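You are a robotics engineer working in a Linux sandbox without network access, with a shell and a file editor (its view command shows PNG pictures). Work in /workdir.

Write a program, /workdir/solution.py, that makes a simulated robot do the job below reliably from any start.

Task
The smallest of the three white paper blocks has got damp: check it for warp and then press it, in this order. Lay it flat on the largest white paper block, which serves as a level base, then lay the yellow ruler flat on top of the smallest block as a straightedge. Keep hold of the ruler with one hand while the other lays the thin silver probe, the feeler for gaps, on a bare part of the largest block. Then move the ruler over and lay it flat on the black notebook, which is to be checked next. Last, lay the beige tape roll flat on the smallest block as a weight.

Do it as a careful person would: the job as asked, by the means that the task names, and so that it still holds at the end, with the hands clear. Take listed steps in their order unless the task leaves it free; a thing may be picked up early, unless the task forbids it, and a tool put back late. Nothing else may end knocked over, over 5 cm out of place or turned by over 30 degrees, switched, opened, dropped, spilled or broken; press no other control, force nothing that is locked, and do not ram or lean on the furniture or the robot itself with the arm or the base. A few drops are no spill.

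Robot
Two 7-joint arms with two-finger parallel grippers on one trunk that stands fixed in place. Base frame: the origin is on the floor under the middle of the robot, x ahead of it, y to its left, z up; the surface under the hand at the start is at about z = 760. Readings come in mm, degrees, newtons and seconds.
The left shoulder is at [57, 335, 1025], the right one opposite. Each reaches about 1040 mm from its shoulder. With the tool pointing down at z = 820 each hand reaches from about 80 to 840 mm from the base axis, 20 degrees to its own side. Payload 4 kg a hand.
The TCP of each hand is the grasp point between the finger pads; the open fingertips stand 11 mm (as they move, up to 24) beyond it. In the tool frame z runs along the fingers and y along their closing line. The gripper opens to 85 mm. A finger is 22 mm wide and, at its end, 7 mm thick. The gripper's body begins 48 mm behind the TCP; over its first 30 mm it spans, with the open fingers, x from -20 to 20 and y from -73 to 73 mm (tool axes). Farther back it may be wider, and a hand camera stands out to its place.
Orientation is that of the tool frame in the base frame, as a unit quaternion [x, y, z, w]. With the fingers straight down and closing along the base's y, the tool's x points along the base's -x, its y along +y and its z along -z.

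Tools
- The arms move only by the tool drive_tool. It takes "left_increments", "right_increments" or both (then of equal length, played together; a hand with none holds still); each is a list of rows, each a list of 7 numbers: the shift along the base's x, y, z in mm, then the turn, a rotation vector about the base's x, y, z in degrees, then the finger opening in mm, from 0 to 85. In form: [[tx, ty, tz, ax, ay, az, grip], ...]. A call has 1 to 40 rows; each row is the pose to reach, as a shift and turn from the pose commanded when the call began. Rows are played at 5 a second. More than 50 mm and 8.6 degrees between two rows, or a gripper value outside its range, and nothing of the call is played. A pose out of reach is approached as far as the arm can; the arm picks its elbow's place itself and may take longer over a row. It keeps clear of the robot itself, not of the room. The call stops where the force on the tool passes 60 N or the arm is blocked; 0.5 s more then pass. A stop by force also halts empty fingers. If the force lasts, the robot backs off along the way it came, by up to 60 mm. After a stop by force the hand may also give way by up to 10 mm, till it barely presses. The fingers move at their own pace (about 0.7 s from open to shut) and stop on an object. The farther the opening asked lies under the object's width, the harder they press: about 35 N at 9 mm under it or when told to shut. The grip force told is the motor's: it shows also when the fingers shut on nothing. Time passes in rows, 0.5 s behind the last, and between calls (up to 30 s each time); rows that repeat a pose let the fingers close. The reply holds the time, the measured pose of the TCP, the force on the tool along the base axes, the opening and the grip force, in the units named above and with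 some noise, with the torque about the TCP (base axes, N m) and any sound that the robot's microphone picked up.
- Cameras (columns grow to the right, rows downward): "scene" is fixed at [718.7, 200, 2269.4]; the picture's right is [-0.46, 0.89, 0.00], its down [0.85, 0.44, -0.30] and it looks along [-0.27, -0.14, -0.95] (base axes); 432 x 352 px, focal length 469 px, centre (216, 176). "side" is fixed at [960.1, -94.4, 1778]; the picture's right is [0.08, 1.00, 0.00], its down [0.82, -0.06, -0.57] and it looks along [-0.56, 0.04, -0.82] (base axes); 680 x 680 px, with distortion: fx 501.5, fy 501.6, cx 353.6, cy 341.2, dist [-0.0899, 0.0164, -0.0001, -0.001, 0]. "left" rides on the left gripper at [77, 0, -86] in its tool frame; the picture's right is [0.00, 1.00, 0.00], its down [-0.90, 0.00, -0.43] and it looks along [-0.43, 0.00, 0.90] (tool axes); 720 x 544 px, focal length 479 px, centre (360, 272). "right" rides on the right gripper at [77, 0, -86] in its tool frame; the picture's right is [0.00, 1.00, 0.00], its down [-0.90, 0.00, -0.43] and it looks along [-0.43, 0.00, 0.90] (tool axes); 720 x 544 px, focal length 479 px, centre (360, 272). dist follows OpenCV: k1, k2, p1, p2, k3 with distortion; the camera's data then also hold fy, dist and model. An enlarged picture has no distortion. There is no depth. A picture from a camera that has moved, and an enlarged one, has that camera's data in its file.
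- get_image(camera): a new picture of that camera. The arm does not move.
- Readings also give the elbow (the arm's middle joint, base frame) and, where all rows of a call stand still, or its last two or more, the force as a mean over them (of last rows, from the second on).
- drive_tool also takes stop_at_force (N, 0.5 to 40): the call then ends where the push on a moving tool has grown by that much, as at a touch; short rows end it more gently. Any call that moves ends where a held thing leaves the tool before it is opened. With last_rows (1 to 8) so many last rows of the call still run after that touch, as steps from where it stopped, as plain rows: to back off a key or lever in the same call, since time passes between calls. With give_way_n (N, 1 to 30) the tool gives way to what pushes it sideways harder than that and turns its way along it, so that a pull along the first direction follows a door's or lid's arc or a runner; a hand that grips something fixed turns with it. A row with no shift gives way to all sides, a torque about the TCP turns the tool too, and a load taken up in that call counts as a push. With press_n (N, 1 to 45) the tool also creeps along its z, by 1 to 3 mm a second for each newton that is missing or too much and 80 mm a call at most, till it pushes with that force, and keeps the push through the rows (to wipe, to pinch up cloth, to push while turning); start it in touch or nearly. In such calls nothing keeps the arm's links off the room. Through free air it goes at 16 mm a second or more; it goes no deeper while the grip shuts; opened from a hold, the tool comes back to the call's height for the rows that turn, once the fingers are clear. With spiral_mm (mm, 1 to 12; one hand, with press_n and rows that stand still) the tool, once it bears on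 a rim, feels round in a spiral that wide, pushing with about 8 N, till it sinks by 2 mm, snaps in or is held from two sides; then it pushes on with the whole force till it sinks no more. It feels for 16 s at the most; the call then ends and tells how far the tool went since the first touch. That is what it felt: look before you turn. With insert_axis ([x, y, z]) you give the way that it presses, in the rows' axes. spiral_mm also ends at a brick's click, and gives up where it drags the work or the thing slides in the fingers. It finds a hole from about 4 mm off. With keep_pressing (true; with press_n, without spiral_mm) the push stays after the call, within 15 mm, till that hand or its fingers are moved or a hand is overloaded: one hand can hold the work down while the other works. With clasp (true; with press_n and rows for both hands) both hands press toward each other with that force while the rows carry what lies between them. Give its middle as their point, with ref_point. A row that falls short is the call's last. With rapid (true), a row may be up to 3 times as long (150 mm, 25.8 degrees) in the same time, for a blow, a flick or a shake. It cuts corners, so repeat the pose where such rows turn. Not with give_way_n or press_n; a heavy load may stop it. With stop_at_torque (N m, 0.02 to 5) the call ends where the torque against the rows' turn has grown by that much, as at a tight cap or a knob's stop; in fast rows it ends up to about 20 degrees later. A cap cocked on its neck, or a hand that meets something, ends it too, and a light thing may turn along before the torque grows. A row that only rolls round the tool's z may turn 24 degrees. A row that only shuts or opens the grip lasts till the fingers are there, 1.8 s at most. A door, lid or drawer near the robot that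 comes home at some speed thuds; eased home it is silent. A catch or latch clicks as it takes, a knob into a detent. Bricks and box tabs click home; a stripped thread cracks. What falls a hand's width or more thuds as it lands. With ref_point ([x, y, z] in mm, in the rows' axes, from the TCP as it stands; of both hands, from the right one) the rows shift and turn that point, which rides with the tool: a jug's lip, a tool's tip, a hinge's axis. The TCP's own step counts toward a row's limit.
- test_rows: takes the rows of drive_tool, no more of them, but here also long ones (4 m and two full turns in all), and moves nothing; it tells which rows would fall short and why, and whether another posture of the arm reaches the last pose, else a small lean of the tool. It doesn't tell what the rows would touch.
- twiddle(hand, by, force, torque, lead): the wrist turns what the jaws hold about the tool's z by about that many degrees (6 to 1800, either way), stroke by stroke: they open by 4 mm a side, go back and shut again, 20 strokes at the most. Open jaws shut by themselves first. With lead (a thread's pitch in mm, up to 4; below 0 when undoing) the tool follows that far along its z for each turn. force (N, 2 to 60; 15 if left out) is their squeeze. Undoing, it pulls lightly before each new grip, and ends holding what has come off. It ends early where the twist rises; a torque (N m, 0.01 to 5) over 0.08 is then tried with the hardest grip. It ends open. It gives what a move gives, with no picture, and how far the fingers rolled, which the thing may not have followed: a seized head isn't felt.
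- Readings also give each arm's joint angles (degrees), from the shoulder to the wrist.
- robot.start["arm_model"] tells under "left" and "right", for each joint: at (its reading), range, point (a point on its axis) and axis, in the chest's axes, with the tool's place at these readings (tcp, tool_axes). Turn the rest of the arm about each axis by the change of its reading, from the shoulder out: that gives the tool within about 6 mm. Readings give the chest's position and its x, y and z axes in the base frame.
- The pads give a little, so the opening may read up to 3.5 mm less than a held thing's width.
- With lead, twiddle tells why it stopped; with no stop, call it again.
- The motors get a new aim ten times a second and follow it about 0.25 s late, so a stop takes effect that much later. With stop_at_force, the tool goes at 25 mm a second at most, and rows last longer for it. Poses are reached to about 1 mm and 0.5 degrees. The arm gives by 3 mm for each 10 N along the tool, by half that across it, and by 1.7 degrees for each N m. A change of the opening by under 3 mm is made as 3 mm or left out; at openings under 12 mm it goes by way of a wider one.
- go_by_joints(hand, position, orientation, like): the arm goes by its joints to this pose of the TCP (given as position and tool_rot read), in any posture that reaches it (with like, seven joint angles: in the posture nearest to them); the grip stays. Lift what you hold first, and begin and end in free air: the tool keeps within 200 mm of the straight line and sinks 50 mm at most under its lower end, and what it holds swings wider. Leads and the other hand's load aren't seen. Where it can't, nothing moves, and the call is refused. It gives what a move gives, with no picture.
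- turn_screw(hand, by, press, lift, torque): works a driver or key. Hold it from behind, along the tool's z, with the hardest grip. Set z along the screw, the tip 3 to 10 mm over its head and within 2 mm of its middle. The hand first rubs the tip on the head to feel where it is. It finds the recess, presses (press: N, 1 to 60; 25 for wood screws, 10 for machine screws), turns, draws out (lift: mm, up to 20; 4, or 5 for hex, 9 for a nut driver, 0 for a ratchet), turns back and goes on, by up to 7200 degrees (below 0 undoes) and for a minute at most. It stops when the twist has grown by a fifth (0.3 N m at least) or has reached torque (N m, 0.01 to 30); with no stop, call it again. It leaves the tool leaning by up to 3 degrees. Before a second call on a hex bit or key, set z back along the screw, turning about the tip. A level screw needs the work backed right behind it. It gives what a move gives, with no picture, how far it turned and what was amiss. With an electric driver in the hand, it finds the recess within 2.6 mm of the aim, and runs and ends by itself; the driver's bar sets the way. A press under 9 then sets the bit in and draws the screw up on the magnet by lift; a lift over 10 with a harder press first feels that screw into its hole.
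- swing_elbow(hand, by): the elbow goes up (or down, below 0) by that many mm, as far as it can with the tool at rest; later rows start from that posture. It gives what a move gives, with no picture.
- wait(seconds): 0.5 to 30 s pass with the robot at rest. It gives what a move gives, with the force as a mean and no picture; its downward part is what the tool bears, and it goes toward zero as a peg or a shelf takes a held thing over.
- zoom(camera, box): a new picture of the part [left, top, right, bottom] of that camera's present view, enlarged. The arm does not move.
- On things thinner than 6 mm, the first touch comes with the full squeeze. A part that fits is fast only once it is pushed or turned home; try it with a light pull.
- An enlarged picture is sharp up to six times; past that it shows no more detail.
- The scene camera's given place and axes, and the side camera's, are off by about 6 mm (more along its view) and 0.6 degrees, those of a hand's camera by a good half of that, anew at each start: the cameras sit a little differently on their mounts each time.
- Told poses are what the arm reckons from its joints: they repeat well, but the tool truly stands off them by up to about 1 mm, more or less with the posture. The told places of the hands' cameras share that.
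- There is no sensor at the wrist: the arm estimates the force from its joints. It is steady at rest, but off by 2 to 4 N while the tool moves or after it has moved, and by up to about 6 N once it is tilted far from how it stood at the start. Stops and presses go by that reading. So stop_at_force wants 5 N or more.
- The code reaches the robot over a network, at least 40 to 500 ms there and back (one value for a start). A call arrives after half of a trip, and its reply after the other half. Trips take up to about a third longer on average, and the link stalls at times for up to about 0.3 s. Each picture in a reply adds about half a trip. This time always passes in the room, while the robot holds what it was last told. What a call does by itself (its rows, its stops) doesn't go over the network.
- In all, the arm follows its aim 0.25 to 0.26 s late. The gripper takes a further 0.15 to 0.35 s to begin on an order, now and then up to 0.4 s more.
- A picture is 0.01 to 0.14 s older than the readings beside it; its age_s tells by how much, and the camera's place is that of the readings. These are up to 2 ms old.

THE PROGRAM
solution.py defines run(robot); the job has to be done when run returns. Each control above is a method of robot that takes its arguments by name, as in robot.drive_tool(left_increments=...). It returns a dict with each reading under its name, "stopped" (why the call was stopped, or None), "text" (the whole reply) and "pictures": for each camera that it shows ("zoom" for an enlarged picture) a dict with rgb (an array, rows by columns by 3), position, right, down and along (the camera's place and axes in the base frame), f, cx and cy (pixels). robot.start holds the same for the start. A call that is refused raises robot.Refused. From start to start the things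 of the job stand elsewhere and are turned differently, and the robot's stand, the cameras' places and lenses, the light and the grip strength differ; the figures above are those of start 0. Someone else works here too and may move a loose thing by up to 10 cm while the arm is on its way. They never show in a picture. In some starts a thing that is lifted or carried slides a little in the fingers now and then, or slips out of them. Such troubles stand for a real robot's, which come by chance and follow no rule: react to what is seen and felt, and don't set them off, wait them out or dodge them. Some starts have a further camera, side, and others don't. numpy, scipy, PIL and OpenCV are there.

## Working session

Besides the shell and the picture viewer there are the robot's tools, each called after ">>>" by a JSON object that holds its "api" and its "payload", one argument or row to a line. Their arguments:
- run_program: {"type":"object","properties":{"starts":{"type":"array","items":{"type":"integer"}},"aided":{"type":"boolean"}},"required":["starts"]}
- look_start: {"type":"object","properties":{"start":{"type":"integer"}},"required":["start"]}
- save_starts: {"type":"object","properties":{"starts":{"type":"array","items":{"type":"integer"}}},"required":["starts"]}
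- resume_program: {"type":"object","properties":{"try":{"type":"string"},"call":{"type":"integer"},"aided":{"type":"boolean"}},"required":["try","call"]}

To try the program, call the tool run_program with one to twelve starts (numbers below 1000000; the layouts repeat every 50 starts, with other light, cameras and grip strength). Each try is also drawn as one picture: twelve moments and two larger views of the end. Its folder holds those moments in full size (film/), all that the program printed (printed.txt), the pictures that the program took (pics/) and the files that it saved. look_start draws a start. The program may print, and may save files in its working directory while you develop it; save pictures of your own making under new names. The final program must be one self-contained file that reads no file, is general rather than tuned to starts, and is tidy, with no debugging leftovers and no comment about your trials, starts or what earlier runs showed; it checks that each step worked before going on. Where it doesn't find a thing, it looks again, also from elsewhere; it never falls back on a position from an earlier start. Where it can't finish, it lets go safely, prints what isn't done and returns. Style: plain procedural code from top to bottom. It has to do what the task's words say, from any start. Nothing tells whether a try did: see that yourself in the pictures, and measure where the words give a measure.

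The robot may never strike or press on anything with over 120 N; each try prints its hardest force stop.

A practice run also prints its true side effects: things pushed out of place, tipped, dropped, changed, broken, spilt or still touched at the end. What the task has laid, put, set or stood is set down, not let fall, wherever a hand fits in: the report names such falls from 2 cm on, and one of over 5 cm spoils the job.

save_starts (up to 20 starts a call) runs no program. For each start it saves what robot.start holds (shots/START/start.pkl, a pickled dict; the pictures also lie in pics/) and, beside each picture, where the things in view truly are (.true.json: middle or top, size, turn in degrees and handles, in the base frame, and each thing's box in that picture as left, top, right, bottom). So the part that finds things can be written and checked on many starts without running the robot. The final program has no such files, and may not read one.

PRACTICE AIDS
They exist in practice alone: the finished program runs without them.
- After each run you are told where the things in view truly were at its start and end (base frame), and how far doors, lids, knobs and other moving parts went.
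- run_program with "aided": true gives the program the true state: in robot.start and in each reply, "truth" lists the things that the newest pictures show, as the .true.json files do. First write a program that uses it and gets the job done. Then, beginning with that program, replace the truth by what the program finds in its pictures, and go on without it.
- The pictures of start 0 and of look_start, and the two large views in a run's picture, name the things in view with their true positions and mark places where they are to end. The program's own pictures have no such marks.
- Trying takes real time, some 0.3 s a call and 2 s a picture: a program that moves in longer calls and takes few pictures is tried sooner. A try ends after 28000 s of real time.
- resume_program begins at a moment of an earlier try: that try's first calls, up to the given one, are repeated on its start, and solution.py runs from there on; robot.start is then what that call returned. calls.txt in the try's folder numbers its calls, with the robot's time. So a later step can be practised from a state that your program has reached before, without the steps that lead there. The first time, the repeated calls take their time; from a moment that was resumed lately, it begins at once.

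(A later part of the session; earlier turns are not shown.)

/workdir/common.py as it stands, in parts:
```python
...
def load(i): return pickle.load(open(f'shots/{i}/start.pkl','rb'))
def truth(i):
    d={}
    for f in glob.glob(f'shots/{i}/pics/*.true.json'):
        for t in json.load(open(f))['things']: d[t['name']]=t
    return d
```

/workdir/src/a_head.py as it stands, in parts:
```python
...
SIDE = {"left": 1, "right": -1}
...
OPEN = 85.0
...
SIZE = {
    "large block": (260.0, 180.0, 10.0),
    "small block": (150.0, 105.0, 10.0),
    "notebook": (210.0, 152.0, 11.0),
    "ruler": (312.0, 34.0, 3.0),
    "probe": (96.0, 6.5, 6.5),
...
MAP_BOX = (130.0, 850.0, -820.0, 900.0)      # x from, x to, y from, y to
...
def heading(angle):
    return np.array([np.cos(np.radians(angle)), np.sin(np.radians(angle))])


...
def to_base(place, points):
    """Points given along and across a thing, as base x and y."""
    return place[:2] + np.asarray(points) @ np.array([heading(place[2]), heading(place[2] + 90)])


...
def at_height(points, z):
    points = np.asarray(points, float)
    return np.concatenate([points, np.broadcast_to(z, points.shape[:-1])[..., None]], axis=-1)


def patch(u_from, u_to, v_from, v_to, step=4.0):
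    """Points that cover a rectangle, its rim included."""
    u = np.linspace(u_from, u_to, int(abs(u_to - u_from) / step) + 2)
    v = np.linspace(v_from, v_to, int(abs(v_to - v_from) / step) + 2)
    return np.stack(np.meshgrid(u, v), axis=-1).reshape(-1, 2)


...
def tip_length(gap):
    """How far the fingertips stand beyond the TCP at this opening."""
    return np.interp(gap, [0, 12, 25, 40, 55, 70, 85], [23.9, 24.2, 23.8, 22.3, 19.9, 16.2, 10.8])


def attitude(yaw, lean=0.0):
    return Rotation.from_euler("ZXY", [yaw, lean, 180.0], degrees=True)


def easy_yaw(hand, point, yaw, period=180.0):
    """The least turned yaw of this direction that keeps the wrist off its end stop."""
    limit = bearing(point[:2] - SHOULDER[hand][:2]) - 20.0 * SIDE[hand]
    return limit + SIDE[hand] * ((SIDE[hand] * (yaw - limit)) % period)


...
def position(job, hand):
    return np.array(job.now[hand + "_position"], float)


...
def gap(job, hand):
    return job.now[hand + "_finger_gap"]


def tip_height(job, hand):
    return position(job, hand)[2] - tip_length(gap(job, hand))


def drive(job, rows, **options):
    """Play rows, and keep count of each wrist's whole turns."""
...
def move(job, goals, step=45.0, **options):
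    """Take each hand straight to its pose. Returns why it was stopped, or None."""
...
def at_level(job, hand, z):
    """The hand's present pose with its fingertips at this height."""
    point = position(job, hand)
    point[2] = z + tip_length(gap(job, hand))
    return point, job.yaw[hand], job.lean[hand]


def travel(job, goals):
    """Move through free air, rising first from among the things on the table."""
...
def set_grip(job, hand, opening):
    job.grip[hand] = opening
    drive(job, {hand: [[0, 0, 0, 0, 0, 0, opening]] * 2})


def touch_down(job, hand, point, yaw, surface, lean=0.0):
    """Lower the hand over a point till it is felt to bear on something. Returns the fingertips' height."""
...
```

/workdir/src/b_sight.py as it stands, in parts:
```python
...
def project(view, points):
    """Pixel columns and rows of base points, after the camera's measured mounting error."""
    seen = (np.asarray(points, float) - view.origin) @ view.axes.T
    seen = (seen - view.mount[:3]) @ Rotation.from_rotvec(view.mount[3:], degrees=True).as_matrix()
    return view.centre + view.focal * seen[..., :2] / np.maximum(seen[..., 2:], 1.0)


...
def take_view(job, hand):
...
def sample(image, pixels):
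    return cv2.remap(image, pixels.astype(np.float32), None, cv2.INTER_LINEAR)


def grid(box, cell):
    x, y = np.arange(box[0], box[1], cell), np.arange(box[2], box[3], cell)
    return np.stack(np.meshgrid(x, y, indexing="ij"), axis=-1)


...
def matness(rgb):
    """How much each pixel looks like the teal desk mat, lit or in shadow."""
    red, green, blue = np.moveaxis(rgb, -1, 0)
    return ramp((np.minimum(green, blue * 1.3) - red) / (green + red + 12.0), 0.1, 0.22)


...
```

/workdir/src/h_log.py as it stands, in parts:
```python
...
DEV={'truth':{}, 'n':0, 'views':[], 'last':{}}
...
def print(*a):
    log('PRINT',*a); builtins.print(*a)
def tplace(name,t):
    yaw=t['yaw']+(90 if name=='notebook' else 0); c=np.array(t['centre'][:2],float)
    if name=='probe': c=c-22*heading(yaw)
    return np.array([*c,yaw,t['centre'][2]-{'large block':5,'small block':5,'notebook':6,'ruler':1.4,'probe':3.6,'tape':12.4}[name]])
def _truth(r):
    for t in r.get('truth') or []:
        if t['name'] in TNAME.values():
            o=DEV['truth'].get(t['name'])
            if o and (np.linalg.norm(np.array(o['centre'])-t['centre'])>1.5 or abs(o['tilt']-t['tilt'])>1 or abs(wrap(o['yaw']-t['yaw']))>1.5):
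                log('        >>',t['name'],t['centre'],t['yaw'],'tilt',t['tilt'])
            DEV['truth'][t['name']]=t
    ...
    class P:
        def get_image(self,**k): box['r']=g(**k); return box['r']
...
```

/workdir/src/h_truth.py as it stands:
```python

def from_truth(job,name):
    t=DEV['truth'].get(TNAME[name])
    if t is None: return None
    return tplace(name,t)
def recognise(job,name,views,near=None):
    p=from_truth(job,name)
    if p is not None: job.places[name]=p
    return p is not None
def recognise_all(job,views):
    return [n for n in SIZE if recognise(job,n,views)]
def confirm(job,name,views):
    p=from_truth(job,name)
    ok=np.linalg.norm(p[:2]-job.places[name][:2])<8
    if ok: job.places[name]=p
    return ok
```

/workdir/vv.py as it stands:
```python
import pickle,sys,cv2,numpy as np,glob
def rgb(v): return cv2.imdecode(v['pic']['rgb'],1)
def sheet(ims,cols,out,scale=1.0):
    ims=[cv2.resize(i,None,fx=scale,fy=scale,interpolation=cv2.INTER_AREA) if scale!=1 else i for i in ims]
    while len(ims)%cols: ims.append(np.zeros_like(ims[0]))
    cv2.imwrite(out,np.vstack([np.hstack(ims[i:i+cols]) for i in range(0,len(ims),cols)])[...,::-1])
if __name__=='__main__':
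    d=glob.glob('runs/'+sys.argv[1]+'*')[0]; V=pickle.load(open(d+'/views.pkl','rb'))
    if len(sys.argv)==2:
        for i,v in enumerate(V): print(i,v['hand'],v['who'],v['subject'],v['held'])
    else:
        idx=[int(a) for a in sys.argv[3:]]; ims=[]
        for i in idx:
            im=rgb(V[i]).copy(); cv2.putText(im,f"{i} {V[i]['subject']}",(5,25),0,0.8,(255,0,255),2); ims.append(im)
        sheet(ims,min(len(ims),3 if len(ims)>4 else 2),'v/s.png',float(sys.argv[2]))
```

```bash
cd /workdir && sed -i "s|d=glob.glob('runs/'+sys.argv\[1\]+'\*')\[0\]|d='runs/'+sys.argv[1]|" vv.py && python3 vv.py 007_start1 | cut -c1-120; python3 vv.py 007_start1 0.75 0 2 4 1 3 5
```

```text
0 left ['run', 'run', 'survey'] None {'left': None, 'right': None}
1 right ['run', 'run', 'survey'] None {'left': None, 'right': None}
2 left ['run', 'run', 'survey'] None {'left': None, 'right': None}
3 right ['run', 'run', 'survey'] None {'left': None, 'right': None}
4 left ['run', 'run', 'survey'] None {'left': None, 'right': None}
5 right ['run', 'run', 'survey'] None {'left': None, 'right': None}
6 left ['lay_small_block', 'try_clasp', 'still_there'] small block {'left': None, 'right': None}
7 right ['lay_small_block', 'try_clasp', 'still_there'] small block {'left': None, 'right': None}
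8 right ['lay_small_block', 'locate', 'still_there'] large block {'left': None, 'right': None}
9 right ['lay_small_block', 'locate', 'still_there'] small block {'left': None, 'right': None}
10 right ['check_for_warp', 'pick_up', 'still_there'] probe {'left': None, 'right': None}
11 left ['check_for_warp', 'pick_up', 'still_there'] ruler {'left': None, 'right': 'probe'}
12 left ['check_for_warp', 'pick_up', 'find'] ruler {'left': None, 'right': 'probe'}
13 left ['check_for_warp', 'pick_up', 'still_there'] ruler {'left': None, 'right': 'probe'}
14 left ['check_for_warp', 'lay_on', 'still_there'] small block {'left': 'ruler', 'right': 'probe'}
15 right ['check_for_warp', 'lay_on', 'still_there'] large block {'left': 'ruler', 'right': 'probe'}
16 right ['run', 'check_for_warp', 'still_there'] probe {'left': 'ruler', 'right': None}
17 left ['move_onto', 'lay_on', 'still_there'] notebook {'left': 'ruler', 'right': None}
18 left ['move_onto', 'locate', 'still_there'] ruler {'left': None, 'right': None}
19 right ['move_onto', 'pick_up', 'still_there'] tape {'left': None, 'right': None}
20 right ['move_onto', 'lay_on', 'still_there'] small block {'left': None, 'right': 'tape'}
21 right ['move_onto', 'locate', 'still_there'] tape {'left': None, 'right': None}
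```

View /workdir/v/s.png

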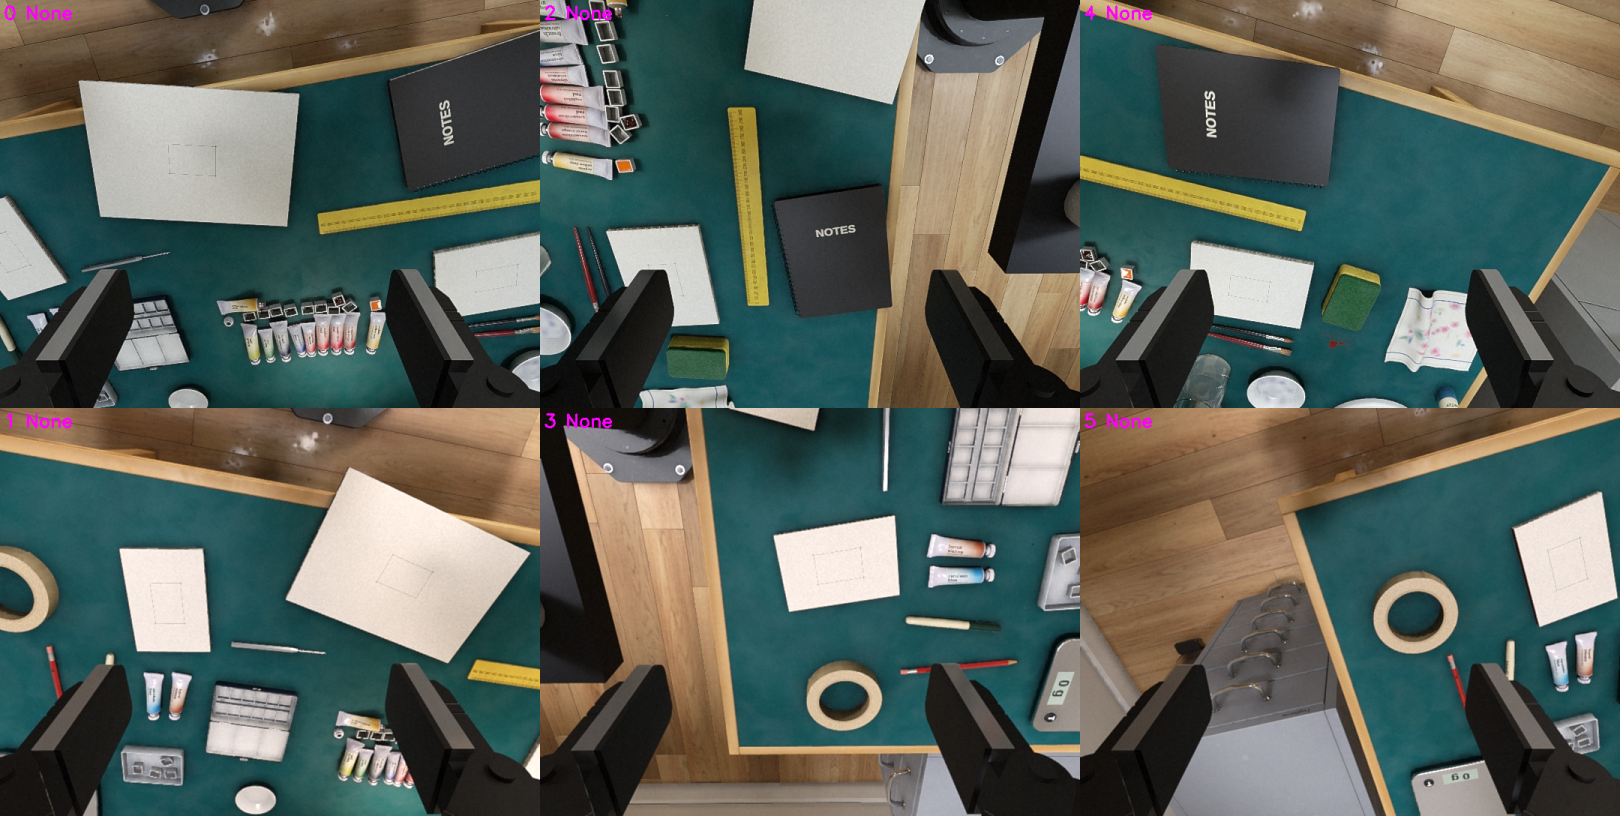

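```bash
cd /workdir && python3 vv.py 007_start1 0.7 6 7 8 9 10 13 14 15 16 17 18 19
```

```text
(no output)
```

View /workdir/v/s.png

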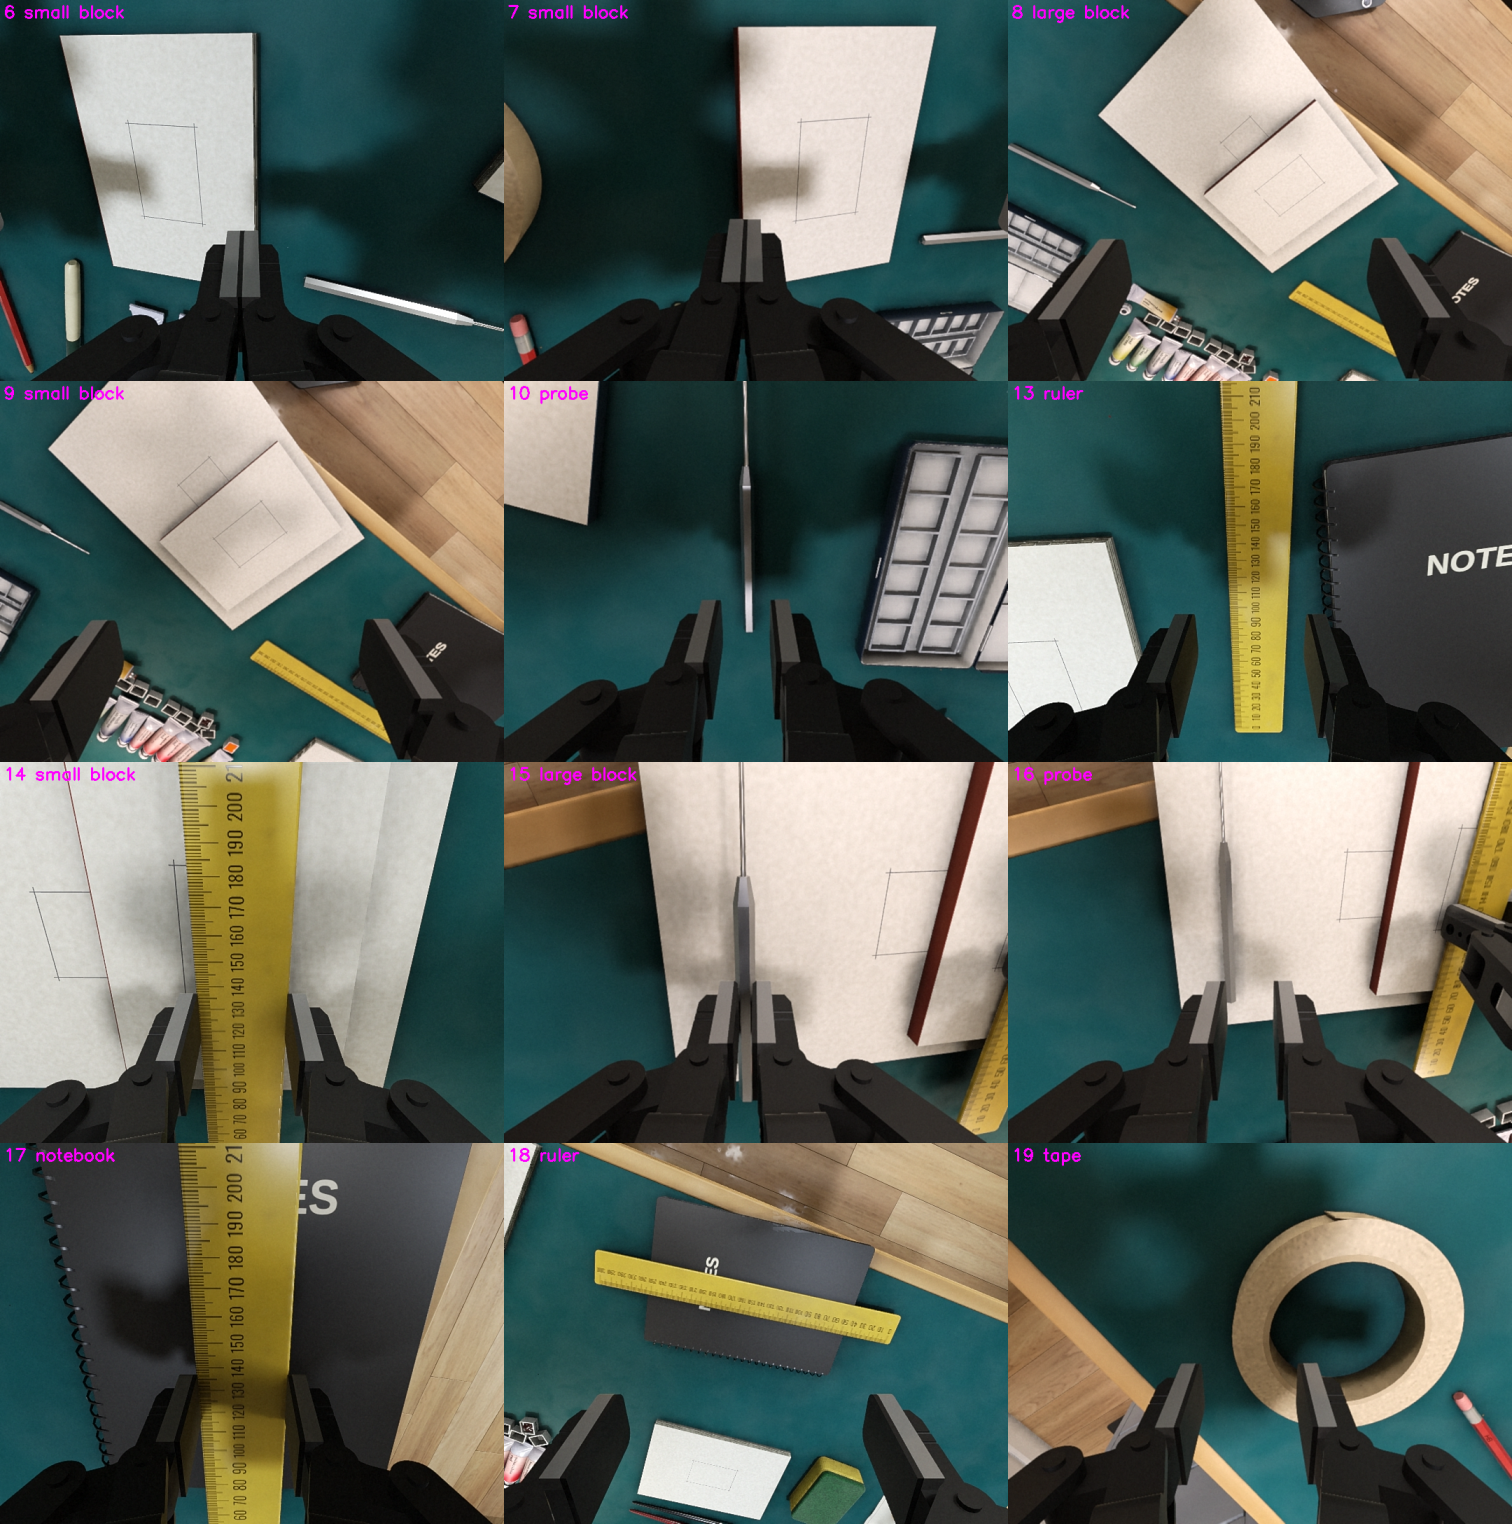

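```bash
cd /workdir && for d in runs/006* runs/007*; do echo == $d; grep -n -B1 ">> large\|>> notebook" $d/log.txt | grep -v "^--" | cut -c1-150 | head -12; grep -m1 "recognise large" $d/log.txt | cut -c1-70; done
```

```text
== runs/006_start0
   recognise large block True [415.0, 67.0, 175.0, 760.0] ERR [0.0, 0.
== runs/007_start1
   recognise large block True [434.0, 43.0, -103.0, 760.0] ERR [0.0, 0
== runs/007_start10
37-        >> postcard block [486.0, 134.0, 791.0] 91.0 tilt 1
38:        >> large paper block [448.0, 29.0, 765.0] -90.0 tilt 0
   recognise large block True [480.0, 100.0, -90.0, 760.0] ERR [0.0, 0
== runs/007_start11
37-        >> postcard block [515.0, 84.0, 792.0] 179.0 tilt 1
38:        >> large paper block [506.0, 31.0, 765.0] 0.0 tilt 0
   recognise large block True [474.0, 88.0, -4.0, 760.0] ERR [0.0, 0.0
== runs/007_start15
   recognise large block True [463.0, 102.0, 84.0, 760.0] ERR [0.0, 0.
== runs/007_start2
   recognise large block True [416.0, 145.0, 174.0, 760.0] ERR [0.0, 0
== runs/007_start20
36-        >> postcard block [426.0, 87.0, 794.0] -89.0 tilt 0
37:        >> large paper block [486.0, 51.0, 765.0] -90.0 tilt 0
   recognise large block True [430.0, 50.0, -90.0, 760.0] ERR [0.0, 0.
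== runs/007_start23
   recognise large block True [530.0, 50.0, -90.0, 760.0] ERR [0.0, 0.
== runs/007_start3
   recognise large block True [523.0, 128.0, 155.0, 760.0] ERR [0.0, 0
== runs/007_start6
   recognise large block True [440.0, -5.0, 88.0, 760.0] ERR [0.0, 0.0
== runs/007_start8
   recognise large block True [500.0, -77.0, 80.0, 760.0] ERR [0.0, 0.
```

```bash
cd /workdir && cat > src/x_exp.py <<'EOF'
def run(robot):
    job = SimpleNamespace(robot=robot, now=robot.start, places={}, clasping=False,
        taken=np.ones(grid(MAP_BOX, 1.0).shape[:2], bool), mat=None,
        mount={hand: np.zeros(6) for hand in SIDE}, grip=dict.fromkeys(SIDE, OPEN),
        yaw=dict.fromkeys(SIDE, 0.0), lean=dict.fromkeys(SIDE, 0.0), held=dict.fromkeys(SIDE), hang={}, offset={})
    _truth(robot.start)
    h='right'
    print(job.now['right_joint angles'])
    r=robot.go_by_joints(hand=h,position=[380,-150,1130],orientation=attitude(10).as_quat().tolist(),like=[-10,25,-45,85,20,80,145])
    job.now=r; job.yaw[h]=10
    print(r['text'][:700])
    def tr():
        _truth(robot.get_image(camera=h)); return DEV['truth']['stirring probe']
    pl=tplace('probe',DEV['truth']['stirring probe']); home=pl.copy()
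    for lv,ask,lean in [(-1,0,10),(-1,0,15),(-1,0,20),(-1,3,10),(-1,3,15),(-1,3,20),(-1.5,0,0),(0,0,10),(0,3,10),(-1,0,10)]:
        job.grip[h]=18
        yaw=easy_yaw(h,pl,pl[2])
        travel(job,{h:(at_height(pl[:2],850),yaw,0)})
        t0=tr(); pl=tplace('probe',t0); yaw=easy_yaw(h,pl,pl[2])
        travel(job,{h:(at_height(pl[:2],810),yaw,0)})
        s=touch_down(job,h,pl[:2],yaw,760)
        level=s+lv
        for _ in range(3):
            rise = level + tip_length(6) - position(job, h)[2]
            if abs(rise) < 0.3: break
            drive(job, {h: [[0, 0, rise, 0, 0, 0, job.grip[h]]]})
        z0=position(job,h)[2]
        set_grip(job,h,ask)
        g1,z1,f1,gf=gap(job,h),position(job,h)[2],job.now['right_contact_force'][2],job.now['right_grip_force']
        job.held[h]='probe'
        move(job,{h:at_level(job,h,796)},step=8); g2=gap(job,h); t2=tr(); tip2=tip_height(job,h)
        for d in ((-60,80),(0,0)):
            move(job,{h:(at_height(home[:2]+d,position(job,h)[2]),yaw+(30 if d[0] else 0),0 if d[0] else lean)},step=25)
        robot.wait(seconds=5)
        g3=gap(job,h); t3=tr()
        s2=touch_down(job,h,home[:2],yaw,760,lean); t4=tr()
        set_grip(job,h,18); job.held[h]=None; robot.wait(seconds=1); t5=tr()
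        move(job,{h:at_level(job,h,800)},step=15); t6=tr()
        print(f'lv {lv} ask {ask} lean {lean} tilt {t0["tilt"]}: z {z0}->{z1} gap {g1} gf {gf} | up gap {g2} z {t2["centre"][2]} | after {g3} z {t3["centre"][2]} | down {s2:.1f} {t4["centre"]} {t5["centre"]} {t6["centre"]}')
        pl=tplace('probe',t6)
EOF
cat src/a_head.py src/b_sight.py src/d_look.py src/e_job.py src/h_truth.py src/h_log.py src/x_exp.py > solution.py; python3 -m py_compile solution.py
```

```text
(no output)
```

>>> {"api": "run_program", "payload": {
  "starts": [20],
  "aided": true
}}

```text
start 20: the program ran to its end; ended at 290 s after 208 calls; force stops 0; side effects: none; picture: runs/009_start20/film.png
truly, at the start (base frame, mm): postcard block middle [364.0, -185.0, 765.0], turned -73.0 degrees; large paper block middle [430.0, 50.0, 765.0], turned -90.0 degrees; ruler middle [510.0, 350.0, 761.0], turned -90.0 degrees; stirring probe middle [344.0, -384.0, 764.0], turned 92.0 degrees; notebook middle [384.0, 281.0, 766.0], turned -87.0 degrees; masking tape middle [456.0, -439.0, 772.0], turned -128.0 degrees; fine marker middle [634.0, -347.0, 765.0], turned -96.0 degrees; quinacridone gold tube middle [634.0, 56.0, 766.0], turned 3.0 degrees; pencil middle [660.0, -420.0, 764.0], turned 6.0 degrees; cerulean blue tube middle [634.0, -275.0, 768.0], turned -87.0 degrees; french ultramarine half pan middle [653.0, 108.0, 765.0], turned -84.0 degrees; sap green half pan middle [655.0, 88.0, 765.0], turned -92.0 degrees; leaf green half pan middle [655.0, 65.0, 765.0], turned -88.0 degrees; marker cap middle [684.0, -352.0, 765.0], turned -96.0 degrees; ultramarine blue half pan middle [657.0, 132.0, 765.0], turned -84.0 degrees; cerulean blue tube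 cap middle [671.0, -273.0, 770.0], turned -87.0 degrees
truly, at the end (base frame, mm): postcard block middle [364.0, -185.0, 765.0], turned -73.0 degrees; large paper block middle [430.0, 50.0, 765.0], turned -90.0 degrees; ruler middle [510.0, 350.0, 761.0], turned -90.0 degrees; stirring probe middle [340.0, -383.0, 763.0], turned 114.0 degrees; notebook middle [384.0, 281.0, 766.0], turned -87.0 degrees; masking tape middle [439.0, -343.0, 772.0], turned -126.0 degrees; quinacridone gold tube middle [634.0, 56.0, 766.0], turned 3.0 degrees; french ultramarine half pan middle [653.0, 108.0, 765.0], turned -84.0 degrees; sap green half pan middle [655.0, 88.0, 765.0], turned -92.0 degrees; leaf green half pan middle [655.0, 65.0, 765.0], turned -88.0 degrees; ultramarine blue half pan middle [657.0, 132.0, 765.0], turned -84.0 degrees; alizarin crimson half pan middle [658.0, 159.0, 765.0], turned -91.0 degrees; quinacridone gold tube cap middle [666.0, 28.0, 764.0], turned -90.0 degrees; naphthol red half pan middle [658.0, 180.0, 765.0], turned -92.0 degrees; quinacridone gold half pan middle [648.0, 210.0, 765.0], turned 12.0 degrees; quinacridone red half pan middle [667.0, 199.0, 765.0], turned -98.0 degrees
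9, 87.9, 981.4]
left_tool_rot: [-0.002, 1.0, 0.0, 0.0]
left_contact_force: [-0.8, 0.1, -0.1]
left_ft_torque: [0.08, -0.11, 0.03]
left_finger_gap: 85.1
left_grip_force: 0.1
left_joint angles: [12.2, 36.3, -27.0, 71.5, 16.1, 75.9, 141.3]
left_elbow: [302.0, 284.1, 1365.8]
right_position: [379.9, -150.1, 1130.1]
right_tool_rot: [-0.087, 0.996, 0.002, -0.002]
right_contact_force: [1.9, 0.8, 1.7]
right_ft_torque: [-0.09, 0.26, -0.21]
right_finger_gap: 85.1
right_grip_force: 0.0
right_joint angles: [-11.6, 12.3, -51.4, 82.0, 9.3, 90.3, 150.8]
right_elbow: [140.8, -355.1, 1437.1]
chest position: [-0.1, -0.2, 1024.9]
chest axes: [[1.0, 0.0, 0.0], [0.0, 1.0, 0.0], [0.0,
lv -1 ask 0 lean 10 tilt 0: z 784.3->784.2 gap 6.4 gf 20.1 | up gap 6.4 z 797.0 | after 6.4 z 797.0 | down 761.2 [348.0, -384.0, 765.0] [347.0, -384.0, 763.0] [347.0, -384.0, 763.0]
lv -1 ask 0 lean 15 tilt 30: z 784.3->784.6 gap 7.1 gf 16.0 | up gap 7.1 z 796.0 | after 7.1 z 796.0 | down 772.8 [351.0, -384.0, 776.0] [352.0, -384.0, 763.0] [352.0, -384.0, 763.0]
lv -1 ask 0 lean 20 tilt 30: z 784.1->784.1 gap 7.1 gf 20.7 | up gap 7.1 z 797.0 | after 7.1 z 798.0 | down 790.5 [321.0, -350.0, 794.0] [322.0, -349.0, 763.0] [322.0, -349.0, 763.0]
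lv -1 ask 3 lean 10 tilt 30: z 784.2->784.2 gap 7.1 gf 12.0 | up gap 7.1 z 796.0 | after 7.1 z 797.0 | down 761.2 [343.0, -384.0, 764.0] [343.0, -382.0, 763.0] [343.0, -382.0, 763.0]
lv -1 ask 3 lean 15 tilt 30: z 784.2->784.2 gap 7.1 gf 10.9 | up gap 7.1 z 796.0 | after 7.1 z 797.0 | down 761.5 [344.0, -383.0, 765.0] [345.0, -383.0, 763.0] [345.0, -383.0, 763.0]
lv -1 ask 3 lean 20 tilt 30: z 784.4->784.5 gap 7.1 gf 6.5 | up gap 7.1 z 796.0 | after 7.1 z 797.0 | down 788.5 [337.0, -373.0, 792.0] [331.0, -375.0, 763.0] [331.0, -375.0, 763.0]
lv -1.5 ask 0 lean 0 tilt 150: z 784.3->784.3 gap 7.1 gf 12.6 | up gap 7.1 z 794.0 | after 7.1 z 795.0 | down 760.4 [336.0, -385.0, 763.0] [336.0, -385.0, 763.0] [336.0, -385.0, 763.0]
lv 0 ask 0 lean 10 tilt 150: z 784.4->784.5 gap 7.1 gf 21.2 | up gap 7.1 z 799.0 | after 7.1 z 799.0 | down 761.1 [340.0, -384.0, 764.0] [341.0, -384.0, 763.0] [341.0, -384.0, 763.0]
lv 0 ask 3 lean 10 tilt 150: z 784.3->784.4 gap 7.1 gf 5.9 | up gap 7.1 z 799.0 | after 7.1 z 800.0 | down 761.5 [339.0, -383.0, 764.0] [341.0, -382.0, 763.0] [341.0, -382.0, 763.0]
lv -1 ask 0 lean 10 tilt 150: z 784.3->784.3 gap 7.1 gf 11.2 | up gap 7.1 z 796.0 | after 7.1 z 797.0 | down 761.3 [339.0, -384.0, 764.0] [340.0, -383.0, 763.0] [340.0, -383.0, 763.0]
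```

```bash
cd /workdir && cat > dev.py <<'EOF'
import pickle,glob,os,numpy as np,cv2,time
from types import SimpleNamespace
G={}
exec(''.join(open('src/'+f).read() for f in ('a_head.py','b_sight.py','c_find.py')),G)
globals().update({k:v for k,v in G.items() if not k.startswith('__')})
TNAME={'large block':'large paper block','small block':'postcard block','notebook':'notebook','ruler':'ruler','probe':'stirring probe','tape':'masking tape'}
def tplace(name,t):
    yaw=t['yaw']+(90 if name=='notebook' else 0); c=np.array(t['centre'][:2],float)
    if name=='probe': c=c-22*heading(yaw)
    return np.array([*c,yaw,t['centre'][2]-{'large block':5,'small block':5,'notebook':6,'ruler':1.4,'probe':3.4,'tape':12.4}[name]])
def tplaces(tr): return {n:tplace(n,tr[t]) for n,t in TNAME.items() if t in tr}
def newjob(): return SimpleNamespace(places={},mount={h:np.zeros(6) for h in SIDE},held=dict.fromkeys(SIDE),clasping=False,taken=np.ones(grid(MAP_BOX,1.0).shape[:2],bool),mat=None)
def mkview(job,rec):
    p=dict(rec['pic'])
    if p['rgb'].ndim<3: p['rgb']=cv2.imdecode(p['rgb'],1)
    job.now=rec['now']; job.held=dict(rec['held']); job.clasping=rec.get('clasping',False)
    job.robot=SimpleNamespace(get_image=lambda camera:{'pictures':{camera:p}})
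    return take_view(job,rec['hand'])
def shot(i):
    from common import load,truth
    s=load(i); return [dict(hand=h,pic=s['pictures'][h],now=s,held=dict.fromkeys(SIDE),truth=truth(i)) for h in SIDE]
def runviews(d): return pickle.load(open(d+'/views.pkl','rb'))
EOF
python3 - <<'EOF'
from dev import *
S={}
recs=[r for i in range(30) for r in shot(i)]+[r for d in glob.glob('runs/00[67]*') for r in runviews(d)[:6]]
for r in recs:
    job=newjob(); v=mkview(job,r); P=tplaces(r['truth'])
    for n,p in P.items():
        L,W,H=SIZE[n]
        pts=47*heading(np.arange(0,360,10)).T if n=='tape' else patch(-44,44,0,0) if n=='probe' else patch(-L/2+10,L/2-10,-W/2+10,W/2-10,8)
        px=project(v,at_height(to_base(p,pts),p[3]+H))[None]
        ok=sample(v.clear,px)[0]>.99
        if ok.sum()>15: S.setdefault(n,[]).append(np.median(sample(v.rgb,px)[0][ok],0))
    m=(matness(v.rgb)>.9)&(v.clear>.5); c=v.rgb[m]; o=np.argsort(c[:,1])
    for k,q in (('mat dark',.02),('mat mid',.5),('mat bright',.98)): S.setdefault(k,[]).append(c[o[int(q*len(o))-200:int(q*len(o))+200]].mean(0))
for n,c in S.items():
    c=np.array(c); r,g,b=c.T; t=c.sum(1)+30
    f=lambda x:np.round(np.percentile(x,[0,5,50,95,100]),2).tolist()
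    print(n,len(c),'med',np.median(c,0).round(),'\n   G',f(g),'R-B',f((r-b)/t),'G-R',f((g-r)/t),'G-B',f((g-b)/t))
EOF
```

```text
large block 97 med [197. 190. 184.] 
   G [140.81, 163.39, 189.53, 219.65, 241.16] R-B [-0.01, -0.0, 0.02, 0.05, 0.1] G-R [-0.06, -0.03, -0.01, -0.0, 0.01] G-B [-0.01, -0.0, 0.01, 0.02, 0.04]
notebook 61 med [50. 47. 49.] 
   G [26.66, 32.13, 46.86, 71.95, 75.01] R-B [-0.05, -0.03, 0.01, 0.09, 0.09] G-R [-0.07, -0.06, -0.02, 0.0, 0.02] G-B [-0.04, -0.03, -0.01, 0.02, 0.03]
ruler 69 med [183. 153.  57.] 
   G [113.52, 125.79, 152.96, 177.69, 197.06] R-B [0.25, 0.26, 0.3, 0.35, 0.37] G-R [-0.13, -0.12, -0.07, -0.05, -0.04] G-B [0.2, 0.21, 0.23, 0.24, 0.25]
mat dark 126 med [14. 34. 35.] 
   G [14.78, 21.42, 33.8, 52.97, 67.3] R-B [-0.23, -0.21, -0.18, -0.15, -0.12] G-R [0.14, 0.16, 0.18, 0.2, 0.21] G-B [-0.04, -0.03, -0.01, 0.02, 0.03]
mat mid 126 med [28. 69. 73.] 
   G [51.53, 53.79, 69.38, 88.09, 105.23] R-B [-0.3, -0.26, -0.23, -0.19, -0.16] G-R [0.18, 0.19, 0.21, 0.23, 0.23] G-B [-0.06, -0.04, -0.02, 0.01, 0.02]
mat bright 126 med [44. 95. 99.] 
   G [63.26, 70.33, 95.17, 120.25, 145.45] R-B [-0.28, -0.24, -0.19, -0.15, -0.14] G-R [0.14, 0.15, 0.18, 0.22, 0.23] G-B [-0.06, -0.04, -0.01, 0.01, 0.03]
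small block 71 med [201. 195. 189.] 
   G [119.85, 133.82, 195.0, 235.71, 246.7] R-B [-0.01, -0.0, 0.02, 0.06, 0.1] G-R [-0.07, -0.03, -0.01, 0.0, 0.01] G-B [-0.01, -0.0, 0.01, 0.03, 0.04]
probe 55 med [ 97. 107. 106.] 
   G [25.17, 43.22, 106.55, 181.13, 204.81] R-B [-0.29, -0.24, -0.03, 0.02, 0.06] G-R [-0.05, -0.01, 0.02, 0.2, 0.23] G-B [-0.06, -0.04, -0.01, 0.01, 0.03]
tape 45 med [199. 184. 156.] 
   G [139.32, 142.53, 183.77, 199.07, 204.05] R-B [0.02, 0.04, 0.08, 0.1, 0.11] G-R [-0.05, -0.04, -0.03, -0.02, -0.0] G-B [0.02, 0.03, 0.05, 0.07, 0.07]
```

```bash
cd /workdir && python3 - <<'EOF'
from dev import *
import vv
ims=[]
recs=[r for d in sorted(glob.glob('runs/00[67]*')) for r in runviews(d)]+[r for i in range(30) for r in shot(i)]
for r in recs:
    job=newjob(); v=mkview(job,r); P=tplaces(r['truth'])
    if 'probe' not in P or r['held']['right']=='probe': continue
    p=P['probe']; g=grid((-70,110,-18,18),0.6).transpose(1,0,2)
    px=project(v,at_height(to_base(p,g),p[3]+4)); c=sample(v.clear,px)
    if c[20:40].mean()<.9: continue
    im=(np.clip(sample(v.rgb,px)*1.3,0,255)*(0.4+0.6*c[...,None])).astype(np.uint8); cv2.putText(im,f"{v.origin[2]-760:.0f}",(0,12),0,0.4,(255,0,255),1); ims.append(im)
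print(len(ims)); vv.sheet(ims[:100],5,'v/s.png')
EOF
```

```text
57
```

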